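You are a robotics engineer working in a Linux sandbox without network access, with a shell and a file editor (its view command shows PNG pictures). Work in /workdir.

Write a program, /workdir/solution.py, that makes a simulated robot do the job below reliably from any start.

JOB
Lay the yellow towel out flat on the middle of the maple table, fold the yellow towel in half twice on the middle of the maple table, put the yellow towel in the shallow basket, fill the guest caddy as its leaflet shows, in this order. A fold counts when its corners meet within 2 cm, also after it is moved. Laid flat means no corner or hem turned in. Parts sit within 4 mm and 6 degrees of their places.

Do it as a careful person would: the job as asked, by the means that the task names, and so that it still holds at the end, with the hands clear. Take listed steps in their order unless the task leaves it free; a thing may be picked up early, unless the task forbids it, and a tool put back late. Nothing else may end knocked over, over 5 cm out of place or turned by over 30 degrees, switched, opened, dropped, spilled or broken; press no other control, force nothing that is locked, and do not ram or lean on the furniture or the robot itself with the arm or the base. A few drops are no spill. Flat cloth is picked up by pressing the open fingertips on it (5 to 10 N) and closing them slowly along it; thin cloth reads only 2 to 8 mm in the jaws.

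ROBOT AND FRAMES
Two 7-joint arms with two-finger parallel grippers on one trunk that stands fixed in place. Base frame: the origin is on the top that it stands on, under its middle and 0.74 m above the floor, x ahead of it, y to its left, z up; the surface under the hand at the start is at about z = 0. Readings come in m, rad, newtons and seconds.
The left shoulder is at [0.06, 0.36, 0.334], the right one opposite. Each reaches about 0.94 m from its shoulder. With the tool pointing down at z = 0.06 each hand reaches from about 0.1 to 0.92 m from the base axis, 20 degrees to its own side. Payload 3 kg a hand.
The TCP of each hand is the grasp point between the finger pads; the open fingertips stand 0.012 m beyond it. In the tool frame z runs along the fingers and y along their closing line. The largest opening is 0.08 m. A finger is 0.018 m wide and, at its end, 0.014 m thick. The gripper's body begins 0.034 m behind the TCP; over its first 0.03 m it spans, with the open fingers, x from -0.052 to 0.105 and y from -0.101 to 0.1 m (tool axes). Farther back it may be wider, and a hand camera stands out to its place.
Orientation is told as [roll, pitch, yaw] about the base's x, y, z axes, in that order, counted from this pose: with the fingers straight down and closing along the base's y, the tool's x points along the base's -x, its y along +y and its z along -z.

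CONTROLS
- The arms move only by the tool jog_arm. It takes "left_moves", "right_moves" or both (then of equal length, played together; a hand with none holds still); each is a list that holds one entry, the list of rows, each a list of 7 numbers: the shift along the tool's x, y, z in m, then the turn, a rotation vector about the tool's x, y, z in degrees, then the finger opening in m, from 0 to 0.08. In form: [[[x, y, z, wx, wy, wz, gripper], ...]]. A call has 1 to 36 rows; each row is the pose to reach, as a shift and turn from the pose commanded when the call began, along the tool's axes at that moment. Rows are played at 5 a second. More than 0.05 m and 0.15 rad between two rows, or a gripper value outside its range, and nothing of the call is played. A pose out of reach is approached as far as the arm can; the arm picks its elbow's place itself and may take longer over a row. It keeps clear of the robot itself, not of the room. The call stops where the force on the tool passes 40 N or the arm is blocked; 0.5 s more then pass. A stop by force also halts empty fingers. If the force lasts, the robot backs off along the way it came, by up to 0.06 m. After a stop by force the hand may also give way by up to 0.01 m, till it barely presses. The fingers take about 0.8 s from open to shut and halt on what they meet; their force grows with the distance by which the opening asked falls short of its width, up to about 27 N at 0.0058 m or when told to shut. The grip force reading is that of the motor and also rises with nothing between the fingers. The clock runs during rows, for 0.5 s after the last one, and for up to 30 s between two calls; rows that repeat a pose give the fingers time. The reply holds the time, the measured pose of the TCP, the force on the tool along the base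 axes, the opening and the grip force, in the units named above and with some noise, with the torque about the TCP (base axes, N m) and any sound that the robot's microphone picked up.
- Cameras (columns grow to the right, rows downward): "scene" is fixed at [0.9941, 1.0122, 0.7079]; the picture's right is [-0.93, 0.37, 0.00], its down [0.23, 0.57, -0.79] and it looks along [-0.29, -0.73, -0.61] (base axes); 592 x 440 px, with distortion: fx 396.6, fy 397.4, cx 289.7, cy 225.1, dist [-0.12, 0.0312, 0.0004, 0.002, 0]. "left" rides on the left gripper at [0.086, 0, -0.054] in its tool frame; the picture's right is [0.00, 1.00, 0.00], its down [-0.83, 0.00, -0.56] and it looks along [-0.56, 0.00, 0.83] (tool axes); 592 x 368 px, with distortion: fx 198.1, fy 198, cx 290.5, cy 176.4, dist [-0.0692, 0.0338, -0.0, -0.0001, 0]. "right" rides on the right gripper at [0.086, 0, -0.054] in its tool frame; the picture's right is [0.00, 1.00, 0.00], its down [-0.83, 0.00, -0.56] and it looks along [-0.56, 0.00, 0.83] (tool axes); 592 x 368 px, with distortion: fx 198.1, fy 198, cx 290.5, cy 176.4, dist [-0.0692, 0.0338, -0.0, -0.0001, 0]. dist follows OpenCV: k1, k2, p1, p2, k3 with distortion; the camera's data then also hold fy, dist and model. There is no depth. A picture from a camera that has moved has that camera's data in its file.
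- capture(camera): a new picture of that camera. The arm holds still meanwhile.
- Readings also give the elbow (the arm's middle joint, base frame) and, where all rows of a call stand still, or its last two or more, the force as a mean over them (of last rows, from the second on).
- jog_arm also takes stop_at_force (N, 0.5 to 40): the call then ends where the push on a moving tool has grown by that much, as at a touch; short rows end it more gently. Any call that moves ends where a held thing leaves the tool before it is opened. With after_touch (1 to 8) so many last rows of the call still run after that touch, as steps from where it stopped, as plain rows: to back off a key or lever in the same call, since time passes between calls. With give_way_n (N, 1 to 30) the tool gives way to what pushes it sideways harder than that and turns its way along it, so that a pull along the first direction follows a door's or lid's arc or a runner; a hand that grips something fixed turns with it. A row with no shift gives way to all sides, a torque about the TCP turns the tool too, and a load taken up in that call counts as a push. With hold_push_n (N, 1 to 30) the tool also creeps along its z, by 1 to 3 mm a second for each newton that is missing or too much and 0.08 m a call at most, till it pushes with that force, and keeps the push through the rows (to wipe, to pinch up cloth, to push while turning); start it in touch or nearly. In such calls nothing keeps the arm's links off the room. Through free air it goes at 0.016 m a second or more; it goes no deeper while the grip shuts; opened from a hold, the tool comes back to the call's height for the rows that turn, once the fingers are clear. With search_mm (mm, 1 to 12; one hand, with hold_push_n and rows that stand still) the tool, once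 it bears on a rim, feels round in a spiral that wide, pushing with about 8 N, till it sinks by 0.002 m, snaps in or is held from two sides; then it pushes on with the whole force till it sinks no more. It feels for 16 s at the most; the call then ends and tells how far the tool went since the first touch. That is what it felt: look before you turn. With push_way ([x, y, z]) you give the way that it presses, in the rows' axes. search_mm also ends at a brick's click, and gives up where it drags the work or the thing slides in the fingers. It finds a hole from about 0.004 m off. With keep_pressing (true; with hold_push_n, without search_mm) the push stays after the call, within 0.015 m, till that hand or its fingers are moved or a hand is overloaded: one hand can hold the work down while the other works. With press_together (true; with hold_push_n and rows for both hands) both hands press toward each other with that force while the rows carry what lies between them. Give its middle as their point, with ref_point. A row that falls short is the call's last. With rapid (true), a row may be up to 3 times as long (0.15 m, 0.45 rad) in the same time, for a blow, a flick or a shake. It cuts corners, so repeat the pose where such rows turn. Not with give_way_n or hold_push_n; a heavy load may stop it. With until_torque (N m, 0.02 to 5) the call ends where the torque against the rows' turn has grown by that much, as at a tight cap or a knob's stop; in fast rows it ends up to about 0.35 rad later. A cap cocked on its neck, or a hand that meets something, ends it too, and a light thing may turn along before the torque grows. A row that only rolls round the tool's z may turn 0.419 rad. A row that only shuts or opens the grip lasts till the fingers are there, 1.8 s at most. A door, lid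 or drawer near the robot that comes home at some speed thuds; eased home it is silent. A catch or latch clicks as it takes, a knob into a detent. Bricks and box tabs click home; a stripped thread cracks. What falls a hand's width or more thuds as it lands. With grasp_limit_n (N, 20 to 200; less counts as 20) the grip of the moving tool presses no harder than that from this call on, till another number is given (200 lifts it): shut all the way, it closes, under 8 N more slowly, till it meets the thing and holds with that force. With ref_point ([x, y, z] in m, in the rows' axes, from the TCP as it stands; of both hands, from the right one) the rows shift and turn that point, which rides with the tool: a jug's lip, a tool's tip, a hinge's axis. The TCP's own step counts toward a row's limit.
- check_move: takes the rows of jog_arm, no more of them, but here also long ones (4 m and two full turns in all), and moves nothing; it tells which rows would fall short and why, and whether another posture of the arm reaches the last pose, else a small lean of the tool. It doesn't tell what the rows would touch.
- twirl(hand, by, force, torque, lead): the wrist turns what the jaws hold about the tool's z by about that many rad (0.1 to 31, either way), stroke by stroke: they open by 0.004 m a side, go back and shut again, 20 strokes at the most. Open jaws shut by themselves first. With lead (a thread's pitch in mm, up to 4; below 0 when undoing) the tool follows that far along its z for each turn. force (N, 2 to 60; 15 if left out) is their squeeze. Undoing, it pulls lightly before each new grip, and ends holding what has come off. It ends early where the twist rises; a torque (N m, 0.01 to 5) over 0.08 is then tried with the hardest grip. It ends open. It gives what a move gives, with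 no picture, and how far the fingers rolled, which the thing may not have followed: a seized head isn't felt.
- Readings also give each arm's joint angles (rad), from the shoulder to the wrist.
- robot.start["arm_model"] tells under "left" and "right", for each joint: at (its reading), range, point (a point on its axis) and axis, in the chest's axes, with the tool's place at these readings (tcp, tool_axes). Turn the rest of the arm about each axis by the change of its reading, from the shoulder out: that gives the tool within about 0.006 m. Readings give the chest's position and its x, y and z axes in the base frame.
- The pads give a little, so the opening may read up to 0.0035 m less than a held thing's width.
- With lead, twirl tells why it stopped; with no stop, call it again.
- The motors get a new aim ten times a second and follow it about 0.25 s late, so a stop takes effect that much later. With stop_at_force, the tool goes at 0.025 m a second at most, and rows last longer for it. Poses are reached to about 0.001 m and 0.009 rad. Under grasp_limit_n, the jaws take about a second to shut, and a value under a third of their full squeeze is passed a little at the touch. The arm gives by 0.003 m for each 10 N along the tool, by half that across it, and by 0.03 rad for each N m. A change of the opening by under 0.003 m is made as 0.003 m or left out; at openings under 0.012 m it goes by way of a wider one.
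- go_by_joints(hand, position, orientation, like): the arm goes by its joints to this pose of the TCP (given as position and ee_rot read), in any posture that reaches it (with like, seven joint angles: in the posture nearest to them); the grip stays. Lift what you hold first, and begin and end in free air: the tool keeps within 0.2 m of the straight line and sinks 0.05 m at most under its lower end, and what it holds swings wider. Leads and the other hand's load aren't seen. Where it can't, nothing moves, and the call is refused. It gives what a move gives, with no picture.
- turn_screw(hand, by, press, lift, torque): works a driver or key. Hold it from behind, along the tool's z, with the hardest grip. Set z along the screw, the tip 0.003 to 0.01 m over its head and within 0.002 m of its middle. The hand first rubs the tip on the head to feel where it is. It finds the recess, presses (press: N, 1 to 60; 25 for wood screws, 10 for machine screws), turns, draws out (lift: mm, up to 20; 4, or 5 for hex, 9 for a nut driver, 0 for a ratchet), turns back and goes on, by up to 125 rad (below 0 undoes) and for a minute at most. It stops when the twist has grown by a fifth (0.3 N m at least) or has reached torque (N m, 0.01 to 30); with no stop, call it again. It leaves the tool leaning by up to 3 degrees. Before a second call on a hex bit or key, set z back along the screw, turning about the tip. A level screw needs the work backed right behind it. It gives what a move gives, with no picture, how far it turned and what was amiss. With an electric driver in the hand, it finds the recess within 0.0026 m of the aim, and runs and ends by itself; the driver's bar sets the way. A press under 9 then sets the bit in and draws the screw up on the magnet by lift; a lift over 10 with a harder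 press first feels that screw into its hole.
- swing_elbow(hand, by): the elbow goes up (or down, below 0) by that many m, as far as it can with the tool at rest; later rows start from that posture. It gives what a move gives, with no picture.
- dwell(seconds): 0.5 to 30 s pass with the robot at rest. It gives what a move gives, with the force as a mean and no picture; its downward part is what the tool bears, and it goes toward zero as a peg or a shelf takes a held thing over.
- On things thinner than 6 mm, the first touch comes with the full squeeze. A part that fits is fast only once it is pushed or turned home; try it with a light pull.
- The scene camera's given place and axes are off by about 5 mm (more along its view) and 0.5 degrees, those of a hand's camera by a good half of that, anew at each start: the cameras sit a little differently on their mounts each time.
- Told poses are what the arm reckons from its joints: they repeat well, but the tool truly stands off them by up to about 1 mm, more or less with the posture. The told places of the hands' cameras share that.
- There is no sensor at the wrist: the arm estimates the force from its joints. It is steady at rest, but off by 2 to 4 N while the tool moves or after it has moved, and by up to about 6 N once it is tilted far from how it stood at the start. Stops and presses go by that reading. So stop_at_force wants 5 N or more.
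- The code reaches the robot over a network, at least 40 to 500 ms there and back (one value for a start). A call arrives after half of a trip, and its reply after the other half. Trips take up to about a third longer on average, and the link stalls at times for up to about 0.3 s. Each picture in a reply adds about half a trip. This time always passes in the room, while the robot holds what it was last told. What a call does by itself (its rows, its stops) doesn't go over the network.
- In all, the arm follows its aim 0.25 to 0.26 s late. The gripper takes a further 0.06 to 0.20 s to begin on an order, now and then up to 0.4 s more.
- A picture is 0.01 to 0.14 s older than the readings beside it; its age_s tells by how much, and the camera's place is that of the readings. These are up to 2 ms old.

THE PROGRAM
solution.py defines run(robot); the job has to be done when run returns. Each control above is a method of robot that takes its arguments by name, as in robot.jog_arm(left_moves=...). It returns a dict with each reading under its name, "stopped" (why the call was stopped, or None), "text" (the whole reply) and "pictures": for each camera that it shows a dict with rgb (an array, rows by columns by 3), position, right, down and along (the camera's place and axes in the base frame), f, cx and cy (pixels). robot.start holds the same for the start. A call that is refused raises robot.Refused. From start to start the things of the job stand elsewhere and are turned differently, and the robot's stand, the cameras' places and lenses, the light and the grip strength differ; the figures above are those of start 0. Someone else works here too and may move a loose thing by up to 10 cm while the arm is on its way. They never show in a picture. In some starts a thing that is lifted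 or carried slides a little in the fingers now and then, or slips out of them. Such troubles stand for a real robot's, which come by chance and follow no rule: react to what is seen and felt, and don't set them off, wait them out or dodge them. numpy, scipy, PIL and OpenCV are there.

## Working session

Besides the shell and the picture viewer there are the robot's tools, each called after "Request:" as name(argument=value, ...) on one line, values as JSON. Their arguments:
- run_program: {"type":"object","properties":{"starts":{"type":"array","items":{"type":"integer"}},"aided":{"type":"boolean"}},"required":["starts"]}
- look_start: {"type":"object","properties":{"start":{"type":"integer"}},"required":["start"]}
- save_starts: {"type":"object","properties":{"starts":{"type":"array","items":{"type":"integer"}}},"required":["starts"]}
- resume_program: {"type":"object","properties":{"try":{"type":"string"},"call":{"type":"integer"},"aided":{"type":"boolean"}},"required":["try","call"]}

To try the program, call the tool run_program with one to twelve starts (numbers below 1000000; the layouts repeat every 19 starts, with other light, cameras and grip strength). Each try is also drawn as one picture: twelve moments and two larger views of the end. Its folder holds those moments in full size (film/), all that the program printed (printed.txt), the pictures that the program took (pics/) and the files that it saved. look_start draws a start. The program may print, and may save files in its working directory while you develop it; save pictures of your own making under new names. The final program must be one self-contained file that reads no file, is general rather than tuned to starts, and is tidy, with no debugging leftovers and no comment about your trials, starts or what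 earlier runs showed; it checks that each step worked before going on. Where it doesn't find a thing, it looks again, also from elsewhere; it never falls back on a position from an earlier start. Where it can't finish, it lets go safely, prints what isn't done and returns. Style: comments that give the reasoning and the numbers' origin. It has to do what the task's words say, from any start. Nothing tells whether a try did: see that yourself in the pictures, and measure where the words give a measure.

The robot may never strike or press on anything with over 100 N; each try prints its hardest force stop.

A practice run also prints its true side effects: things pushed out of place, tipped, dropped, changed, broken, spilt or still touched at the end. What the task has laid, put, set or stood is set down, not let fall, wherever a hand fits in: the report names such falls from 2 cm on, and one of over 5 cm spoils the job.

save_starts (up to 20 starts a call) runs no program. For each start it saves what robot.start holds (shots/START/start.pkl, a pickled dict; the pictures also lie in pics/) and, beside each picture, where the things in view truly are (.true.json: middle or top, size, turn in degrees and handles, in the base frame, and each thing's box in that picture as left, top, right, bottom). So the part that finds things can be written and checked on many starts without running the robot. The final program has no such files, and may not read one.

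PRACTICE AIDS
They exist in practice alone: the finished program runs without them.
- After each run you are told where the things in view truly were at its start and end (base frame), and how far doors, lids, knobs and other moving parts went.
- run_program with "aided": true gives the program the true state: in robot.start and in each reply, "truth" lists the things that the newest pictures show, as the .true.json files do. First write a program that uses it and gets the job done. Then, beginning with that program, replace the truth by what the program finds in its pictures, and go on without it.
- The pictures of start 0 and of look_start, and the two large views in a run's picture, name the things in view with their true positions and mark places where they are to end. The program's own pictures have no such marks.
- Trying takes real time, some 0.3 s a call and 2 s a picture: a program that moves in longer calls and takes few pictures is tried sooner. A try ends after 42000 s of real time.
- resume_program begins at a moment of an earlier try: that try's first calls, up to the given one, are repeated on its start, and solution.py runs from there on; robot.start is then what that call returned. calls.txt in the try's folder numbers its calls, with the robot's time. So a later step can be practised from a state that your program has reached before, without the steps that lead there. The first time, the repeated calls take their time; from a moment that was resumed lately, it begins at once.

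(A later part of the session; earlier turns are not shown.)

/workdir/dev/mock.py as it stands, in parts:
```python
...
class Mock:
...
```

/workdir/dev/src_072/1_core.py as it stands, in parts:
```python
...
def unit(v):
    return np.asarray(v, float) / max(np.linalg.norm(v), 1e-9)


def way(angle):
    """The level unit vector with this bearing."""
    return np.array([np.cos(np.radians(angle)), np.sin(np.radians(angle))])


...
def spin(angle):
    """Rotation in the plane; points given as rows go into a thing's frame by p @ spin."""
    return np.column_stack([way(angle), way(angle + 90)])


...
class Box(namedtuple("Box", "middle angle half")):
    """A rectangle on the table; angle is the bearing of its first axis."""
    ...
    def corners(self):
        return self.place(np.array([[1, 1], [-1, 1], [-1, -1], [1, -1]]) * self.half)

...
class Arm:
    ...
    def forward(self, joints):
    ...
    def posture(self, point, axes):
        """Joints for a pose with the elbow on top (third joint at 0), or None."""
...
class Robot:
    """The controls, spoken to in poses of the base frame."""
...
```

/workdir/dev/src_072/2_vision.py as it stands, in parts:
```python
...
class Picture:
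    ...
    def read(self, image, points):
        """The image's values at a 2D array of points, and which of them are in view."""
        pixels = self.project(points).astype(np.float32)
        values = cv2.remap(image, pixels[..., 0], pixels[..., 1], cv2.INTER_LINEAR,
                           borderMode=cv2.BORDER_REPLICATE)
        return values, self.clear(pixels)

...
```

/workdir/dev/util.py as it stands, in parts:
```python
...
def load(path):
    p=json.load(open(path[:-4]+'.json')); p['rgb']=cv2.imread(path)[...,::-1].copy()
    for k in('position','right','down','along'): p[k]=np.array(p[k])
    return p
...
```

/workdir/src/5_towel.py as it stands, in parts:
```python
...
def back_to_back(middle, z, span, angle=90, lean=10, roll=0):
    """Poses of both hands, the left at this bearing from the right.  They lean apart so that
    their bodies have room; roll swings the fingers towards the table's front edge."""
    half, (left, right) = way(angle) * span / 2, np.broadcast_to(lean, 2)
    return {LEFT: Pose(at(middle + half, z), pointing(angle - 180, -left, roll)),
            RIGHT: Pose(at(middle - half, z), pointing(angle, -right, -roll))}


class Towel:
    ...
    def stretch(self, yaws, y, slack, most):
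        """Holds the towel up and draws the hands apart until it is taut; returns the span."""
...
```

```bash
cd /workdir; for s in 900 901 906; do echo == $s; grep -n -B7 -A6 "passed its limit" runs/072_start$s/log.txt | grep -v "merit" | cut -c1-260 | head -24; done; for s in 905 910; do echo == $s;  grep -B7 -A2 "SHORT.*blocked" runs/072_start$s/log.txt | cut -c1-330; done
```

```text
== 900
79-look t=625/2009 a0.98 403x275@578,274,92 f14 [[429,463,3],[449,76,3],[719,76,3],[699,491,3]] 0.97 
80-look t=627/2011 a0.99 405x276@578,274,92 f14 [[429,463,3],[449,76,3],[719,76,3],[699,491,3]] 0.97 
81-look t=631/2016 a0.99 405x277@587,282,92 f16 [[429,463,3],[449,76,3],[719,76,3],[699,491,3]] 0.97 
82-check 1 [-3.0,4.6] 14.88 [0.582,0.278] 91.89
83- pinched m1 [701.1,281.3,16.7,7.2,-178.1] [466.0,275.6,16.2,6.1,2.2]
84-  lifted 0.0065 0.0058
85-  laid 0.0042 0.0058
86:SHORT stopped in row 3 (left hand): the force on the tool passed its limit at 40 N (the readings are from after the stop); the commanded pose is now the measured one [0.483,0.327,0.028,0.48,0.327,0.028] [0.481,0.09,0.028,0.479,0.09,0.028] [0.0,0.4,0.2,2.5,1
87:Trouble: stopped in row 3 (left hand): the force on the tool passed its limit at 40 N (the readings are from after the stop); the commanded pose is now the measured one. 
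88-look t=673/2133 a0.53 284x213@611,208,90 f6 [[714,77,3],[718,77,9],[718,351,8],[713,351,3]] 0.53 GAP2 [4,0] [5,0]
89-look t=680/2139 a0.54 284x213@618,216,90 f6 [[714,77,3],[718,77,9],[718,351,8],[713,351,3]] 0.53 GAP2 [4,0] [5,0]
90-check 1 [-124.1,-58.7] 5.792 [0.615,0.212] 90.43
91-Trouble: the towel is not flat. 
92-look t=685/2143 a0.54 284x213@611,208,90 f6 [[714,77,3],[718,77,9],[718,351,8],[713,351,3]] 0.53 GAP2 [4,0] [5,0]
93-look t=689/2147 a0.53 284x213@618,215,90 f5 [[714,77,3],[718,77,9],[718,351,8],[713,351,3]] 0.53 GAP2 [4,0] [5,0]
== 901
63-look t=512/1764 a0.98 407x275@574,189,89 f14 [[438,383,3],[437,-9,3],[694,-20,6],[707,393,15]] 0.97 
64-look t=517/1769 a0.99 409x277@575,189,89 f14 [[438,383,3],[437,-9,3],[694,-20,6],[707,393,15]] 0.97 
65-look t=522/1774 a0.99 409x277@578,192,89 f14 [[438,383,3],[437,-9,3],[694,-20,6],[707,393,15]] 0.97 
66-check 1 [1.0,4.6] 14.24 [0.576,0.191] 89.05
67- pinched m1 [695.2,188.1,17.7,4.0,-181.4] [459.7,194.1,16.5,6.3,-0.7]
68-  lifted 0.004 0.006
69-  laid 0.0037 0.004
70:SHORT stopped in row 3 (left hand): the force on the tool passed its limit at 40 N (the readings are from after the stop); the commanded pose is now the measured one [0.484,0.288,0.03,0.485,0.288,0.029] [0.484,0.052,0.028,0.484,0.053,0.028] [-0.3,0.4,0.5,2.
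71:Trouble: stopped in row 3 (left hand): the force on the tool passed its limit at 40 N (the readings are from after the stop); the commanded pose is now the measured one. 
72-look t=567/1914 a0.53 281x214@615,170,89 f6 [[708,29,4],[715,33,10],[720,306,10],[714,305,3]] 0.51 GAP2 [7,4] [6,1]
73-look t=572/1919 a0.53 281x214@617,173,89 f5 [[708,29,4],[715,33,10],[720,306,10],[714,305,3]] 0.51 GAP2 [7,4] [6,1]
74-check 1 [-127.4,-57.8] 5.718 [0.616,0.171] 89.38
75-Trouble: the towel is not flat. 
76-look t=579/1925 a0.53 281x214@615,169,89 f7 [[708,29,4],[715,33,10],[720,306,10],[714,305,3]] 0.51 GAP2 [7,4] [6,1]
77-look t=583/1930 a0.53 281x214@617,172,89 f5 [[708,29,4],[715,33,10],[720,306,10],[714,305,3]] 0.51 GAP2 [7,4] [6,1]
== 906
25-look t=203/585 a1.00 410x276@588,214,90 f10 [[720,5,3],[719,423,3],[449,412,3],[450,13,3]] 0.99 
26-look t=206/590 a1.00 411x277@588,214,90 f10 [[720,5,3],[719,423,3],[449,412,3],[450,13,3]] 0.99 
27-look t=212/596 a1.01 412x277@589,215,90 f11 [[720,5,3],[719,423,3],[449,412,3],[450,13,3]] 0.99 
28-check 1 [3.4,5.0] 10.55 [0.588,0.215] 90.27
29- pinched m1 [707.3,214.4,16.8,7.3,-179.7] [471.4,214.6,17.0,6.3,0.1]
30-  lifted 0.0064 0.0057
31-  laid 0.0041 0.0057
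32:SHORT stopped in row 3 (left hand): the force on the tool passed its limit at 40 N (the readings are from after the stop); the commanded pose is now the measured one [0.486,0.299,0.03,0.485,0.298,0.029] [0.486,0.06,0.028,0.486,0.06,0.028] [-0.2,0.4,0.5,2.6,
33:Trouble: stopped in row 3 (left hand): the force on the tool passed its limit at 40 N (the readings are from after the stop); the commanded pose is now the measured one. 
34-look t=262/769 a0.53 283x213@620,181,92 f5 [[721,322,8],[714,323,3],[722,47,3],[724,46,10]] 0.51 GAP2 [7,-1] [2,-1]
35-look t=268/775 a0.53 283x213@620,182,91 f5 [[721,322,8],[714,323,3],[722,47,3],[724,46,10]] 0.51 GAP2 [7,-1] [2,-1]
36-check 1 [-124.9,-58.6] 5.29 [0.62,0.182] 91.46
37-Trouble: the towel is not flat. 
38-look t=274/781 a0.53 283x213@620,181,92 f5 [[721,322,8],[714,323,3],[722,47,3],[724,46,10]] 0.51 GAP2 [7,-1] [2,-1]
39-look t=280/787 a0.53 284x213@620,182,91 f5 [[721,322,8],[714,323,3],[722,47,3],[724,46,10]] 0.51 GAP2 [7,-1] [2,-1]
--
60-look t=465/1446 a1.00 408x278@589,212,90 f9 [[716,3,3],[722,419,3],[451,413,3],[448,14,3]] 0.99 
61-look t=470/1451 a1.01 410x279@590,212,90 f9 [[716,3,3],[722,419,3],[451,413,3],[448,14,3]] 0.99 
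62-look t=476/1456 a1.00 410x278@590,214,90 f9 [[716,3,3],[722,419,3],[451,413,3],[448,14,3]] 0.99 
63-check 1 [1.7,6.3] 8.825 [0.59,0.213] 89.63
64- pinched m1 [709.3,211.4,16.7,6.7,-180.5] [471.4,215.0,17.2,4.5,-0.3]
65-  lifted 0.0063 0.0043
66-  laid 0.0041 0.0043
67:SHORT stopped in row 3 (left hand): the force on the tool passed its limit at 40 N (the readings are from after the stop); the commanded pose is now the measured one [0.485,0.301,0.03,0.485,0.301,0.029] [0.486,0.062,0.029,0.485,0.061,0.028] [-0.3,0.4,0.5,2.
== 905
look t=356/1050 a0.25 204x141@615,148,92 f7 [[675,251,3],[691,246,6],[689,246,12],[679,255,21]] 0.27 GAP4 17
look t=362/1057 a0.26 205x142@618,151,92 f9 [[675,251,3],[691,246,6],[689,246,12],[679,255,21]] 0.27 GAP4 17
check 4 [0.113,0.429] 8.414 [0.617,0.149] 91.84
S start out -15   1  -1 -11 | along   5   0   0   9 | z   3   6  12  21 | gap 17 | in 292 151 tcp 303.1 w 40.1 46.4 open 0.27 t=362
 pinched m0 [594.0,222.1,26.1,17.5,-88.3] [597.5,76.7,26.1,18.1,92.0]
S pinch out -14   1  -1 -12 | along   2   0   0   8 | z   3   9  14  22 | gap 16 | in  95  67 tcp 26.1 w 17.5 18.1 open 0.16 t=377
S hang  out -16  -2   2  23 | along   7  -1   1   6 | z  67  56  65  89 | gap 39 | in  93  16 tcp 143.0 w 17.0 17.7 open 0.11 t=379
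SHORT stopped in row 13 (right hand): the arm was blocked; the commanded pose is now the measured one [0.438,0.39,0.039,0.436,0.391,0.036] [0.373,0.256,0.041,0.368,0.252,0.036] [-0.6,0.3,0.5,2.7,0.1,0.3,-2.3] [1.038,0.78,0.059,1.794,-0.098,0.335,0.042]
Trouble: stopped in row 13 (right hand): the arm was blocked; the commanded pose is now the measured one. 
look t=403/1341 a0.10 206x76@467,307,89 f64 [[503,383,11],[520,367,11],[519,371,17],[509,385,29]] 0.27 GAP4 23
== 910
look t=331/956 a0.26 209x141@627,148,89 f8 [[683,251,3],[687,248,7],[701,248,8],[702,250,16]] 0.27 GAP4 19
look t=336/962 a0.27 210x144@628,153,89 f7 [[683,251,3],[687,248,7],[701,248,8],[702,250,16]] 0.27 GAP4 19
check 4 [0.091,-0.289] 7.53 [0.627,0.151] 88.94
S start out -11  -7   7   8 | along   3   0   0   2 | z   3   7   8  16 | gap 19 | in 300 134 tcp 303.1 w 40.3 46.0 open 0.27 t=336
 pinched m0 [609.7,226.3,27.7,15.9,-90.7] [607.8,78.7,25.0,16.6,88.5]
S pinch out -10  -6   6   5 | along   3  -1   1   0 | z   3   7  10  21 | gap 16 | in  92  62 tcp 26.3 w 15.9 16.6 open 0.18 t=352
S hang  out  -7  -3   3  33 | along  -2  -2   2 -14 | z  65  71  64  81 | gap 42 | in  96  18 tcp 144.6 w 15.3 15.3 open 0.12 t=354
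SHORT stopped in row 12 (right hand): the arm was blocked (forearm on something outside); the commanded pose is now the measured one [0.472,0.383,0.048,0.449,0.394,0.038] [0.408,0.24,0.051,0.381,0.25,0.038] [-0.1,0.3,0.1,2.6,0.4,0.4,-2.5] [0.962,0.768,0.084,1.782,-0.094,0.368,-0.04]
Trouble: stopped in row 12 (right hand): the arm was blocked (forearm on something outside); the commanded pose is now the measured one. 
look t=375/1256 a0.15 237x82@481,301,89 f45 [[535,375,11],[537,369,15],[551,366,16],[550,360,24]] 0.25 GAP4 21
```

```bash
cd /workdir; ls runs/072_start910/film | head -20; grep -n "no tip" -B3 runs/072_start902/log.txt | cut -c1-200 | head -24; python3 - <<'E'
import json,glob
for s in range(19):
    for f in glob.glob(f'/workdir/shots/{s}/pics/*.true.json'):
        t=json.load(open(f)); t=t['things'] if isinstance(t,dict) else t
        l=[x for x in t if 'leaflet' in x['name']]
        if l: print(s,l[0]['centre'],l[0]['size'],l[0]['yaw']); break
E
```

```text
00_0s.png
01_55s.png
02_99s.png
03_167s.png
04_235s.png
05_331s.png
06_381s.png
07_419s.png
08_483s.png
09_572s.png
10_646s.png
11_721s.png
58- pinched m1 [553.7,454.9,16.1,6.3,-48.8]
59- hangs 0.5176
60-trailed t=545/1780 a1.54 1440x131@678,994,79 f85 [[573,556,294],[573,449,3],[608,261,6],[606,577,65]] 0.26 
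61:Trouble: no tip of the towel is within reach. 
62-trailed t=547/1788 a1.57 1497x131@681,1022,80 f96 [[572,556,294],[573,449,3],[608,261,6],[606,576,65]] 0.26 
63:Trouble: no tip of the towel is within reach. 
64-trailed t=549/1796 a1.54 1448x131@677,998,80 f91 [[573,556,294],[573,449,3],[608,261,6],[607,575,65]] 0.26 
65:Trouble: no tip of the towel is within reach. 
66-trailed t=551/1804 a1.54 1456x131@678,1002,80 f92 [[573,556,294],[573,449,3],[608,261,6],[607,575,65]] 0.26 
67:Trouble: no tip of the towel is within reach. 
68:Trouble: no tip of the towel is within reach. 
2 [0.216, 0.035, 0.133] [0.42, 0.193, 0.265] 98.0
3 [0.198, -0.076, 0.133] [0.42, 0.193, 0.265] 98.0
5 [0.198, 0.057, 0.133] [0.42, 0.193, 0.265] 85.0
6 [0.247, -0.148, 0.133] [0.42, 0.193, 0.265] 87.0
8 [0.211, -0.046, 0.133] [0.42, 0.193, 0.265] 97.0
10 [0.226, 0.007, 0.133] [0.42, 0.193, 0.265] 93.0
14 [0.192, 0.005, 0.133] [0.42, 0.193, 0.265] 88.0
15 [0.235, -0.405, 0.133] [0.42, 0.193, 0.265] 89.0
16 [0.205, 0.037, 0.133] [0.42, 0.193, 0.265] 93.0
```

View /workdir/runs/072_start910/film.png

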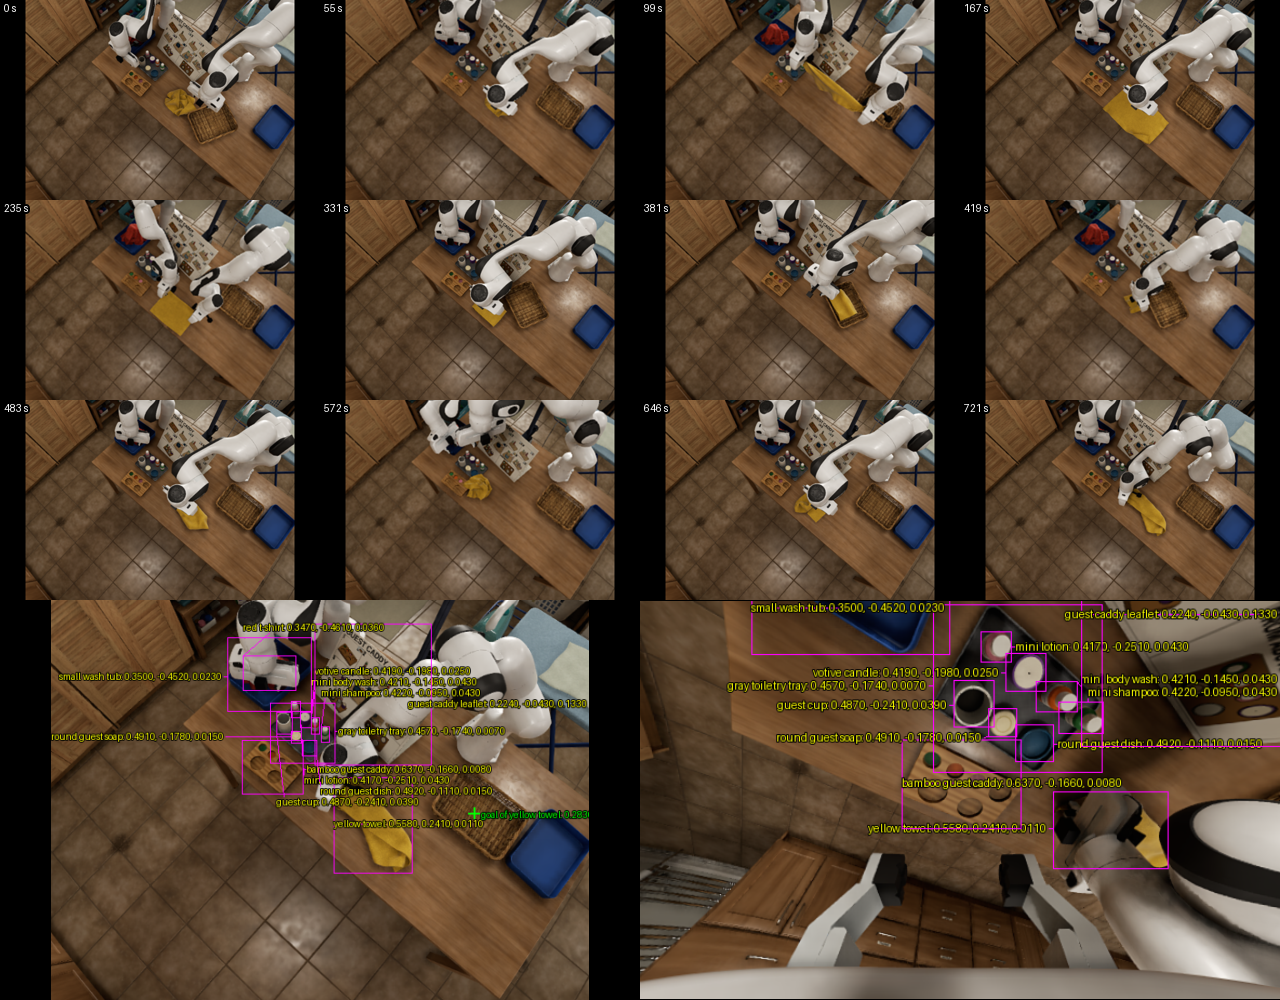

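```bash
cd /workdir; cat > dev/t31.py <<'E'
exec(open('/workdir/dev/mock.py').read())
m=Mock([]); robot=m.R=Robot(m); A=robot.arm[RIGHT]
for j in ([0.962,0.768,0.084,1.782,-0.094,0.368,-0.04],[1.038,0.78,0.059,1.794,-0.098,0.335,0.042]):
    tcp,tool,P,ax=A.forward(np.array(j)); print(tcp.round(3)); print(P[3:].round(3))
E
python3 dev/t31.py; python3 - <<'E'
from PIL import Image
import glob
a=Image.open('/workdir/runs/072_start910/film/04_235s.png'); print(a.size)
f=sorted(glob.glob('/workdir/shots/8/pics/*scene.png')); b=Image.open(f[0]); print(b.size)
a=a.crop((a.width*0.3,0,a.width*0.8,a.height*0.6)).resize((700,630)); b=b.crop((230,20,500,260)).resize((700,630))
c=Image.new('RGB',(1400,630)); c.paste(a,(0,0)); c.paste(b,(700,0)); c.save('/workdir/v/a.png')
E
```

```text
[0.407 0.241 0.051]
[[ 0.214 -0.127  0.504]
 [ 0.348  0.122  0.232]
 [ 0.348  0.122  0.232]
 [ 0.397  0.221  0.148]]
[0.374 0.255 0.041]
[[ 0.199 -0.116  0.501]
 [ 0.319  0.133  0.222]
 [ 0.319  0.133  0.222]
 [ 0.363  0.234  0.138]]
(640, 400)
(592, 440)
```

View /workdir/v/a.png

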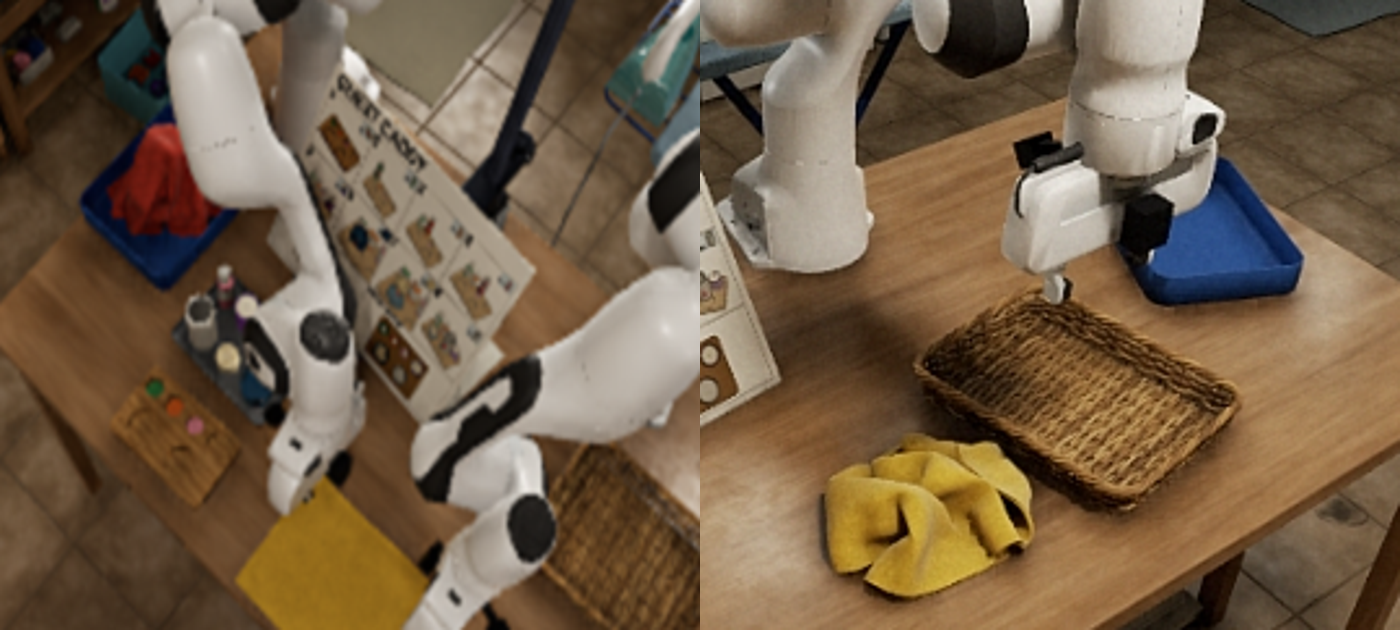

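```bash
cd /workdir; cat > dev/t31.py <<'E'
exec(open('/workdir/dev/mock.py').read())
def note(*a): pass
m=Mock([]); robot=m.R=Robot(m); A=robot.arm[RIGHT]
def fore(j,sg):
    tcp,tool,P,ax=A.forward(np.array(j)); w=P[5]; y=sg*ax[5]; z=unit(ax[4]*np.sign(ax[4]@(w-P[3])))
    return [(w+y*a+z*b,r) for a,b,r in ((0.085,0,.045),(0.045,0,.048),(0,0,.05),(.085,-.05,.035),(.08,-.1,.03),(.06,-.15,.035),(.03,-.2,.05),(0,-.25,.06))]
def clear(j,leaf,sg=1):
    d=[]
    for p,r in fore(j,sg):
        q=(p[:2]-leaf[:2])@spin(leaf[2]-90); a=np.array([abs(q[0]),p[2]]); e0,e1=np.array([.0965,0]),np.array([0,.265]); t=np.clip((a-e0)@(e1-e0)/((e1-e0)@(e1-e0)),0,1)
        d.append(np.hypot(np.linalg.norm(a-e0-t*(e1-e0)),max(abs(q[1])-.21,0))-r)
    return min(d)
for j,l in (([0.962,0.768,0.084,1.782,-0.094,0.368,-0.04],(.224,-.043,83)),([1.038,0.78,0.059,1.794,-0.098,0.335,0.042],(.22,-.04,91))):
    print([round(clear(j,np.array(l),sg),3) for sg in (1,-1)])
SG=1 if clear(j,np.array(l),1)<clear(j,np.array(l),-1) else -1
L={.33:[(.198,.057,85),(.21,.07,98)],.28:[(.216,.035,98),(.226,.007,93),(.205,.037,93)],.18:[(.224,-.043,83),(.22,-.04,91),(.19,-.037,90)],.08:[(.247,-.148,87)],-.12:[(.235,-.405,89)]}
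TY={.33:.239,.28:.235,.18:.145,.08:.044,-.12:-.149}
def trial(ym,ang,dx,dt,lean,gap=.02):
    towel=Box(np.array([.613+dx,TY[ym]]),90,np.array([.104,.068]))
    mid=spin(ang)@[np.array([.36,ym])@way(ang)+.153+dt,(towel.corners()@way(ang+90)).max()+.118+gap]
    st=[];j6=[];sl=[]
    for u,z in ((.15,.15),(.11,.12),(0,.043),(-.05,.038)):
        P=back_to_back(mid+u*way(ang-90),z,.158,ang,(max(24-lean,10),lean)); p=P[RIGHT]; st.append(A.stretch(p.point,p.axes)); sl.append(robot.arm[LEFT].stretch(*P[LEFT][:2])); j=A.posture(p.point,p.axes)
        if j is None: return 'unreachable'
        j6.append(j[5])
    return 'basket %s stretch %.3f left %.3f j6 %.2f worst %3.0f actual %s'%(mid.round(3),max(st),min(sl),min(j6),1000*clear(j,np.array([.24,ym-.217,84]),SG),[round(1000*clear(j,np.array(l),SG)) for l in L[ym]])
if __name__=='__main__':
  for ym in L:
    lean=np.interp(ym+.14,[.1,.46],[2,20])
    for ang,dx,dt,ln in ((65,0,0,lean),(65,.035,0,lean),(65,.035,.03,lean),(65,.035,.06,lean),(55,.035,.03,lean),(55,.035,.06,lean),(75,.035,.03,lean),(65,.035,.03,max(lean-8,2)),(65,.035,.06,max(lean-8,2))):
        print(ym,ang,dx,dt,round(ln),trial(ym,ang,dx,dt,ln))
E
python3 dev/t31.py
```

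```text
[np.float64(-0.035), np.float64(0.035)]
[np.float64(-0.037), np.float64(0.031)]
0.33 65 0 0 20 basket [0.447 0.458] stretch 0.688 left 0.371 j6 0.54 worst -40 actual [-25, -17]
0.33 65 0.035 0 20 basket [0.475 0.445] stretch 0.695 left 0.390 j6 0.54 worst -36 actual [-22, 5]
0.33 65 0.035 0.03 20 unreachable
0.33 65 0.035 0.06 20 unreachable
0.33 55 0.035 0.03 20 basket [0.493 0.46 ] stretch 0.717 left 0.430 j6 0.67 worst -35 actual [-23, -2]
0.33 55 0.035 0.06 20 unreachable
0.33 75 0.035 0.03 20 unreachable
0.33 65 0.035 0.03 12 unreachable
0.33 65 0.035 0.06 12 unreachable
0.28 65 0 0 18 basket [0.429 0.417] stretch 0.650 left 0.337 j6 0.44 worst -34 actual [-31, -24, -34]
0.28 65 0.035 0 18 basket [0.458 0.403] stretch 0.657 left 0.357 j6 0.43 worst -46 actual [-14, -30, -21]
0.28 65 0.035 0.03 18 basket [0.47 0.43] stretch 0.686 left 0.379 j6 0.54 worst -41 actual [4, -16, -2]
0.28 65 0.035 0.06 18 basket [0.483 0.458] stretch 0.715 left 0.402 j6 0.68 worst -33 actual [13, -8, 7]
0.28 55 0.035 0.03 18 basket [0.472 0.425] stretch 0.682 left 0.396 j6 0.54 worst -45 actual [-6, -27, -13]
0.28 55 0.035 0.06 18 basket [0.489 0.45 ] stretch 0.711 left 0.422 j6 0.67 worst -29 actual [3, -15, -2]
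0.28 75 0.035 0.03 18 unreachable
0.28 65 0.035 0.03 10 basket [0.47 0.43] stretch 0.711 left 0.390 j6 0.80 worst -25 actual [18, -3, 13]
0.28 65 0.035 0.06 10 unreachable
0.18 65 0 0 13 basket [0.425 0.318] stretch 0.586 left 0.304 j6 0.34 worst -43 actual [-33, -32, -33]
0.18 65 0.035 0 13 basket [0.454 0.305] stretch 0.596 left 0.328 j6 0.34 worst -46 actual [-39, -35, -13]
0.18 65 0.035 0.03 13 basket [0.467 0.332] stretch 0.624 left 0.346 j6 0.41 worst -31 actual [-21, -14, 8]
0.18 65 0.035 0.06 13 basket [0.479 0.359] stretch 0.653 left 0.365 j6 0.49 worst  -5 actual [0, 8, 26]
0.18 55 0.035 0.03 13 basket [0.467 0.328] stretch 0.606 left 0.366 j6 0.42 worst -27 actual [-17, -21, 0]
0.18 55 0.035 0.06 13 basket [0.484 0.353] stretch 0.635 left 0.388 j6 0.50 worst  -2 actual [0, 2, 22]
0.18 75 0.035 0.03 13 basket [0.462 0.342] stretch 0.661 left 0.323 j6 0.42 worst -24 actual [-18, -2, 20]
0.18 65 0.035 0.03 5 basket [0.467 0.332] stretch 0.650 left 0.365 j6 0.64 worst  -6 actual [-2, 8, 28]
0.18 65 0.035 0.06 5 basket [0.479 0.359] stretch 0.679 left 0.385 j6 0.73 worst  14 actual [16, 24, 42]
0.08 65 0 0 8 basket [0.426 0.218] stretch 0.531 left 0.303 j6 0.29 worst -34 actual [-30]
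0.08 65 0.035 0 8 basket [0.454 0.205] stretch 0.544 left 0.331 j6 0.30 worst -37 actual [-27]
0.08 65 0.035 0.03 8 basket [0.467 0.232] stretch 0.571 left 0.343 j6 0.36 worst  -8 actual [2]
0.08 65 0.035 0.06 8 basket [0.48  0.259] stretch 0.598 left 0.357 j6 0.42 worst  21 actual [31]
0.08 55 0.035 0.03 8 basket [0.468 0.228] stretch 0.538 left 0.367 j6 0.37 worst  -4 actual [6]
0.08 55 0.035 0.06 8 basket [0.485 0.253] stretch 0.567 left 0.385 j6 0.43 worst  25 actual [35]
0.08 75 0.035 0.03 8 basket [0.462 0.242] stretch 0.606 left 0.315 j6 0.37 worst  -4 actual [7]
0.08 65 0.035 0.03 2 basket [0.467 0.232] stretch 0.590 left 0.354 j6 0.52 worst  12 actual [22]
0.08 65 0.035 0.06 2 basket [0.48  0.259] stretch 0.618 left 0.369 j6 0.59 worst  42 actual [52]
-0.12 65 0 0 2 basket [0.423 0.02 ] stretch 0.432 left 0.350 j6 0.16 worst -20 actual [49]
-0.12 65 0.035 0 2 basket [0.452 0.006] stretch 0.452 left 0.380 j6 0.18 worst -12 actual [51]
-0.12 65 0.035 0.03 2 basket [0.464 0.033] stretch 0.476 left 0.381 j6 0.23 worst  14 actual [80]
-0.12 65 0.035 0.06 2 basket [0.477 0.06 ] stretch 0.499 left 0.383 j6 0.27 worst  42 actual [108]
-0.12 55 0.035 0.03 2 basket [0.464 0.03 ] stretch 0.444 left 0.408 j6 0.23 worst  17 actual [85]
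-0.12 55 0.035 0.06 2 basket [0.482 0.055] stretch 0.471 left 0.416 j6 0.28 worst  46 actual [114]
-0.12 75 0.035 0.03 2 basket [0.461 0.043] stretch 0.506 left 0.350 j6 0.23 worst  17 actual [81]
-0.12 65 0.035 0.03 2 basket [0.464 0.033] stretch 0.476 left 0.381 j6 0.23 worst  14 actual [80]
-0.12 65 0.035 0.06 2 basket [0.477 0.06 ] stretch 0.499 left 0.383 j6 0.27 worst  42 actual [108]
```

```bash
cd /workdir; for s in 900 901 902; do echo == $s; grep -v "merit\|^basket now\|^slide\|^room\|^caddy\|^SHORT" runs/072_start$s/log.txt | sed 's/t=\([0-9]*\)\/[0-9]*/t=\1/; s/; the commanded.*//' | cut -c1-150 | awk '/^check 1/{exit} {print}' | head -75; done
```

```text
== 900
towel plan [0.577,0.275] 0.2951 0.09007
look t=68 a0.30 194x191@537,170,117 f46 [[521,118,3],[430,203,13],[496,216,54],[593,85,3]] 0.3 
 pinched m1 [457.4,194.2,21.7,8.3,-194.3]
 hangs 0.3953
look t=100 a0.41 294x171@556,354,76 f44 [[555,381,3],[548,479,81],[463,380,4],[527,189,4]] 0.38 
 pinched m1 [531.4,224.0,15.5,6.4,-103.8]
Trouble: stopped in row 3 (left hand): the held thing left the tool
look t=121 a0.41 295x168@557,355,76 f47 [[555,381,3],[548,479,81],[463,380,3],[530,186,4]] 0.38 
 pinched m2 [541.7,225.3,15.9,7.1,-207.2]
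 hangs 0.4362
trailed t=152 a1.53 1287x149@612,829,81 f114 [[524,481,6],[547,178,3],[513,225,6],[543,490,188]] 0.36 GAP2 [19,9] [-34,47]
 pinched m1 [561.5,213.6,18.0,7.7,62.3]
 taut 0.3262 0.3768 0.4362 0.0066 0.0036
look t=181 a0.55 403x172@608,289,90 f74 [[561,426,3],[675,78,22],[630,120,38],[668,486,3]] 0.54 
 pinched m1 [534.9,416.7,17.0,8.4,-33.3]
 hangs 0.4438
trailed t=209 a1.30 1414x127@657,912,84 f129 [[583,515,174],[493,243,13],[610,186,3],[587,505,56]] 0.28 
 pinched m1 [599.8,230.9,17.1,8.0,97.9]
 taut 0.3338 0.4429 0.4438 0.0061 0.0073
look t=240 a0.62 470x159@644,302,88 f80 [[675,553,3],[492,193,3],[708,51,23],[566,415,12]] 0.63 
 hem -7.591 [0.488,0.189] [0.672,0.545] True True
 pinched m1 [665.7,500.4,16.7,8.6,-27.9] [519.8,217.9,16.1,7.4,-27.4]
 taut 0.2765 0.3055 0.39 0.0062 0.0043
look t=276 a0.84 415x228@610,277,89 f13 [[671,470,10],[684,113,19],[507,76,3],[514,489,12]] 0.83 
 hem -7.817 [0.5,0.074] [0.511,0.486] True True
 pinched m1 [521.3,443.7,16.1,7.4,-1.7] [511.5,111.8,15.8,8.8,-1.6]
 taut 0.2926 0.3237 0.39 0.0062 0.0043
look t=311 a0.98 407x276@582,270,90 f31 [[719,482,6],[711,65,8],[462,129,3],[447,473,7]] 0.96 
 hem -7.7 [0.705,0.059] [0.715,0.475] True True
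 pinched m1 [706.3,435.3,15.4,6.1,-1.4] [696.7,102.2,16.6,7.9,-0.8]
Trouble: stopped in row 3 (left hand): the held thing left the tool
look t=348 a0.54 272x263@569,253,153 f72 [[752,308,5],[571,157,43],[627,160,7],[506,432,9]] 0.53 
 pinched m2 [502.4,379.7,15.7,6.7,-23.8]
 hangs 0.4955
trailed t=377 a1.99 1372x182@656,906,78 f79 [[540,516,41],[559,215,10],[572,441,3],[548,492,228]] 0.33 
 pinched m1 [545.2,255.5,16.7,6.2,104.6]
Trouble: stopped in row 3 (right hand): the held thing left the tool
trailed t=395 a2.07 1409x189@662,931,78 f94 [[544,512,39],[555,214,12],[572,441,3],[549,492,227]] 0.33 
 pinched m2 [551.5,260.6,17.0,7.7,-2.8]
 taut 0.3855 0.4422 0.4955 0.0066 0.0082
look t=423 a0.59 446x164@631,295,92 f95 [[565,380,3],[702,60,9],[486,228,3],[660,529,6]] 0.59 
 hem -5.366 [0.481,0.221] [0.656,0.52] True True
 pinched m1 [665.0,480.5,18.9,10.7,-30.7] [519.6,242.5,15.5,7.0,-30.2]
 taut 0.2393 0.2723 0.39 0.0098 0.0047
look t=456 a0.74 387x223@630,277,87 f41 [[587,500,3],[520,96,3],[693,93,9],[713,473,21]] 0.74 
 hem -7.724 [0.51,0.097] [0.584,0.493] True True
 pinched m1 [583.8,449.1,17.1,7.1,-10.8] [528.2,132.6,15.4,6.8,-10.1]
 taut 0.2818 0.3094 0.39 0.0041 0.0046
look t=490 a0.97 407x274@577,280,91 f23 [[477,452,3],[447,84,3],[718,84,8],[700,498,3]] 0.97 
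 hem -7.661 [0.714,0.081] [0.694,0.49] True True
 pinched m1 [686.1,450.0,15.4,7.7,2.8] [700.4,117.2,16.7,8.3,2.9]
Trouble: stopped in row 4 (right hand): the held thing left the tool
look t=527 a0.34 275x141@590,156,2 f22 [[580,237,18],[463,87,3],[736,108,4],[550,199,22]] 0.34 
 pinched m2 [473.3,178.0,22.8,7.6,2.0]
 hangs 0.4277
trailed t=555 a1.75 1384x177@642,900,80 f116 [[519,557,63],[548,190,3],[539,219,10],[603,479,170]] 0.35 
 pinched m1 [551.4,231.0,18.7,7.8,80.1]
 taut 0.3177 0.4221 0.4277 0.0062 0.0058
look t=587 a0.81 413x219@587,321,78 f53 [[538,550,3],[445,144,3],[707,91,21],[718,451,3]] 0.81 
 hem -7.984 [0.437,0.145] [0.534,0.543] True True
 pinched m1 [537.4,501.5,16.2,9.1,-13.7] [461.5,177.8,15.8,8.6,-13.5]
 taut 0.2915 0.3218 0.39 0.0031 0.0046
look t=625 a0.98 403x275@578,274,92 f14 [[429,463,3],[449,76,3],[719,76,3],[699,491,3]] 0.97 
look t=627 a0.99 405x276@578,274,92 f14 [[429,463,3],[449,76,3],[719,76,3],[699,491,3]] 0.97 
look t=631 a0.99 405x277@587,282,92 f16 [[429,463,3],[449,76,3],[719,76,3],[699,491,3]] 0.97 
== 901
towel plan [0.583,0.192] 0.1918 0.05182
look t=49 a0.29 203x169@544,185,80 f31 [[521,118,3],[447,235,3],[508,240,41],[594,86,3]] 0.3 
 pinched m1 [513.8,263.3,22.0,7.5,-56.5]
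 hangs 0.469
trailed t=78 a2.00 1452x151@691,846,78 f91 [[562,114,9],[495,386,120],[563,375,268],[642,202,3]] 0.29 
 pinched m1 [574.7,152.9,15.4,7.0,69.2]
 taut 0.359 0.4281 0.469 0.007 0.0065
look t=108 a0.49 459x122@639,181,91 f80 [[679,-43,20],[563,327,3],[747,410,3],[500,94,5]] 0.49 
 hem -5.422 [0.706,-0.033] [0.743,0.408] True True
 pinched m1 [716.7,378.2,16.6,6.3,-4.7] [691.2,-10.5,18.2,8.5,-4.9]
 taut 0.3 0.3897 0.39 0.006 0.0057
look t=142 a0.61 399x180@627,204,93 f60 [[714,-33,10],[497,304,6],[745,415,2],[517,87,5]] 0.6 
 hem -6.378 [0.717,-0.038] [0.496,0.301] True True
 pinched m1 [527.6,276.9,16.3,6.5,33.0] [707.5,2.4,18.2,7.0,33.1]
 taut 0.2873 0.3229 0.39 0.006 0.0043
look t=176 a0.86 409x237@615,191,91 f11 [[705,-2,11],[682,367,14],[507,402,3],[510,-15,5]] 0.84 
 hem -8.234 [0.508,-0.014] [0.506,0.399] True True
 pinched m1 [519.4,359.5,16.3,0.0,0.5] [521.1,24.3,15.4,7.0,0.4]
Trouble: a pinch came up empty. 
look t=201 a0.84 406x236@616,190,90 f15 [[706,-5,12],[680,366,14],[504,388,3],[510,-12,4]] 0.84 
 hem -7.96 [0.511,-0.012] [0.501,0.383] True True
 pinched m2 [522.4,341.3,16.4,7.5,1.4] [523.8,31.9,16.0,6.3,1.4]
 taut 0.2688 0.3045 0.39 0.0043 0.006
look t=235 a0.97 405x277@585,199,91 f29 [[718,-6,3],[711,410,3],[463,359,3],[466,30,3]] 0.96 
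 hem -7.693 [0.716,-0.006] [0.711,0.404] True True
 pinched m1 [700.1,364.1,17.0,6.7,1.0] [705.6,34.5,15.3,7.3,0.9]
 taut 0.2894 0.3222 0.39 0.0063 0.0043
look t=271 a0.80 394x234@556,195,90 f15 [[474,9,7],[481,382,9],[658,400,3],[654,-14,4]] 0.8 
 hem -7.773 [0.652,-0.013] [0.66,0.391] True True
 pinched m1 [649.0,357.0,16.7,0.0,-1.0] [648.0,26.7,15.6,6.0,-0.7]
Trouble: a pinch came up empty. 
look t=296 a0.81 399x232@555,191,89 f11 [[480,-2,7],[493,387,9],[669,390,3],[656,-12,5]] 0.81 
 hem -7.95 [0.438,0.004] [0.449,0.388] True True
 pinched m2 [466.8,348.2,20.2,6.7,-1.7] [460.7,40.5,20.8,9.2,-1.4]
 taut 0.2689 0.3085 0.39 0.0063 0.0092
look t=332 a0.82 396x238@565,190,91 f24 [[487,3,9],[459,378,34],[673,393,3],[658,-19,6]] 0.81 
 hem -7.629 [0.662,-0.014] [0.669,0.392] True True
 pinched m1 [660.1,349.7,16.6,7.3,-1.0] [651.8,21.5,15.3,7.7,-1.0]
 taut 0.2878 0.3213 0.39 0.0043 0.0045
look t=376 a0.78 401x224@556,190,87 f23 [[651,-18,3],[655,399,5],[482,372,9],[477,2,10]] 0.78 
 pinched m1 [462.8,27.4,18.7,7.0,-140.7]
 hangs 0.4513
trailed t=408 a1.21 1350x119@601,752,82 f113 [[569,476,3],[525,74,6],[638,171,8],[560,396,204]] 0.36 
 pinched m1 [506.0,114.5,18.5,7.3,117.7]
 taut 0.3413 0.3957 0.4513 0.0063 0.004
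look t=441 a0.66 409x205@628,184,109 f72 [[468,346,3],[630,-35,3],[620,33,3],[695,382,39]] 0.65 
 hem -7.438 [0.632,-0.034] [0.465,0.339] True True
 pinched m1 [493.6,309.6,16.6,6.5,23.9] [621.8,7.9,16.1,7.3,24.1]
 taut 0.2867 0.3224 0.39 0.006 0.0043
look t=475 a0.81 405x227@613,190,92 f21 [[694,372,9],[705,-4,8],[531,-22,3],[522,376,3]] 0.8 
 hem -7.107 [0.746,0.009] [0.733,0.386] True True
 pinched m1 [721.8,347.1,19.6,7.7,2.0] [720.1,37.0,19.8,8.3,2.2]
 taut 0.2719 0.3241 0.39 0.0065 0.007
look t=512 a0.98 407x275@574,189,89 f14 [[438,383,3],[437,-9,3],[694,-20,6],[707,393,15]] 0.97 
look t=517 a0.99 409x277@575,189,89 f14 [[438,383,3],[437,-9,3],[694,-20,6],[707,393,15]] 0.97 
look t=522 a0.99 409x277@578,192,89 f14 [[438,383,3],[437,-9,3],[694,-20,6],[707,393,15]] 0.97 
== 902
towel plan [0.581,0.32] 0.32 0.155
look t=98 a0.32 201x188@528,331,121 f49 [[521,268,3],[410,345,13],[478,365,47],[594,235,3]] 0.32 
 pinched m1 [438.9,355.9,20.4,8.1,-179.4]
 hangs 0.4357
trailed t=130 a1.19 1265x123@610,873,82 f114 [[579,424,3],[557,539,181],[574,574,128],[534,228,3]] 0.28 
 pinched m1 [523.8,271.9,18.5,5.9,102.9]
 taut 0.3257 0.4161 0.4357 0.0059 0.0026
look t=166 a0.56 385x225@666,318,60 f148 [[480,213,11],[678,539,7],[615,486,11],[697,94,7]] 0.55 
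 hem -5.888 [0.694,0.093] [0.703,0.526] True True
 pinched m1 [696.1,488.8,21.6,8.9,-1.5] [686.4,129.2,19.8,7.4,-1.1]
 taut 0.3 0.3733 0.39 0.0081 0.0067
look t=206 a0.58 380x228@682,325,62 f139 [[498,216,10],[707,539,3],[635,488,7],[741,107,3]] 0.57 
 pinched m1 [533.8,226.5,16.3,6.7,-163.2]
 hangs 0.5103
trailed t=239 a1.28 1296x148@610,927,81 f143 [[563,549,303],[573,493,3],[587,254,11],[553,569,36]] 0.27 
 pinched m1 [568.2,296.2,18.5,5.9,67.6]
 taut 0.4003 0.4653 0.5103 0.0022 0.0059
look t=274 a0.60 477x172@629,311,94 f93 [[693,579,11],[512,217,3],[725,70,12],[524,399,3]] 0.6 
 hem -3.689 [0.724,0.067] [0.703,0.509] True True
 pinched m1 [688.7,508.2,19.5,0.0,2.6] [716.9,111.5,19.8,0.0,3.0]
Trouble: a pinch came up empty. 
look t=294 a0.61 467x174@637,311,95 f94 [[698,573,11],[512,226,3],[732,70,5],[512,381,3]] 0.61 
 hem -5.355 [0.74,0.106] [0.514,0.382] True True
 pinched m2 [553.6,364.6,16.6,5.6,39.2] [711.1,119.6,17.9,6.7,39.4]
 taut 0.2521 0.3296 0.39 0.0056 0
Trouble: the towel slid out of the fingers. 
look t=341 a0.27 185x171@590,308,151 f40 [[624,312,14],[497,404,3],[476,299,6],[508,265,7]] 0.27 
 pinched m1 [527.5,387.2,19.2,0.0,-187.9]
Trouble: a pinch came up empty. 
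look t=364 a0.26 183x167@585,316,148 f37 [[620,321,14],[501,413,3],[472,317,6],[501,283,8]] 0.26 
 pinched m2 [538.8,387.9,24.0,2.6,31.9]
 hangs 0.3906
look t=396 a0.40 297x171@584,411,111 f63 [[457,490,3],[598,575,21],[662,324,3],[564,243,11]] 0.4 
 pinched m1 [576.2,280.1,16.2,5.6,-111.2]
 hangs 0.4638
trailed t=431 a1.22 1398x123@608,924,82 f136 [[595,553,3],[474,239,32],[609,383,5],[571,546,245]] 0.33 
 pinched m1 [500.9,262.2,19.9,8.5,10.4]
 taut 0.3538 0.3879 0.4638 0.003 0.0074
look t=470 a0.45 351x170@634,281,96 f89 [[509,375,3],[697,118,31],[604,261,3],[704,508,16]] 0.44 
 hem -4.209 [0.542,0.23] [0.705,0.511] True True
 pinched m1 [696.5,470.7,19.4,8.1,-30.6] [574.0,244.1,18.8,7.0,0.3]
 taut 0.2189 0.2564 0.39 0.0074 0.0063
look t=512 a0.59 314x217@627,326,89 f63 [[525,487,4],[625,160,3],[635,206,27],[712,487,25]] 0.58 
 pinched m1 [553.7,454.9,16.1,6.3,-48.8]
 hangs 0.5176
trailed t=545 a1.54 1440x131@678,994,79 f85 [[573,556,294],[573,449,3],[608,261,6],[606,577,65]] 0.26 
Trouble: no tip of the towel is within reach. 
trailed t=547 a1.57 1497x131@681,1022,80 f96 [[572,556,294],[573,449,3],[608,261,6],[606,576,65]] 0.26 
Trouble: no tip of the towel is within reach. 
trailed t=549 a1.54 1448x131@677,998,80 f91 [[573,556,294],[573,449,3],[608,261,6],[607,575,65]] 0.26 
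Trouble: no tip of the towel is within reach. 
trailed t=551 a1.54 1456x131@678,1002,80 f92 [[573,556,294],[573,449,3],[608,261,6],[607,575,65]] 0.26 
Trouble: no tip of the towel is within reach. 
Trouble: no tip of the towel is within reach. 
look t=569 a0.25 241x123@587,295,104 f41 [[557,289,41],[576,420,3],[608,254,3],[667,260,8]] 0.26 
 pinched m1 [557.7,381.1,17.2,0.0,61.5]
Trouble: a pinch came up empty. 
look t=592 a0.25 239x121@583,297,108 f36 [[554,293,34],[568,420,3],[608,256,3],[667,263,7]] 0.25 
 pinched m2 [536.6,385.5,18.7,4.1,-68.2]
 hangs 0.4497
trailed t=620 a2.19 1426x199@671,998,78 f116 [[583,287,10],[572,538,171],[494,533,28],[584,242,5]] 0.31 
 pinched m1 [563.0,279.5,18.5,7.0,68.5]
 taut 0.3397 0.3944 0.4497 0.0041 0.0067
look t=652 a0.55 386x216@675,325,116 f132 [[720,139,15],[670,516,3],[497,452,5],[692,100,3]] 0.54 
 hem -6.369 [0.606,0.129] [0.498,0.449] True True
 pinched m1 [525.1,422.7,16.0,5.9,18.7] [621.4,166.5,18.8,7.8,18.7]
 taut 0.2358 0.387 0.39 0.0067 0.007
look t=688 a0.60 466x163@669,299,91 f84 [[703,53,4],[530,431,10],[713,538,3],[581,178,3]] 0.6 
 pinched m1 [566.8,415.1,16.0,3.3,-25.2]
 hangs 0.4975
trailed t=718 a1.92 1516x191@633,1000,81 f175 [[571,425,3],[555,548,285],[529,576,28],[569,220,8]] 0.38 
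TIME UP
```

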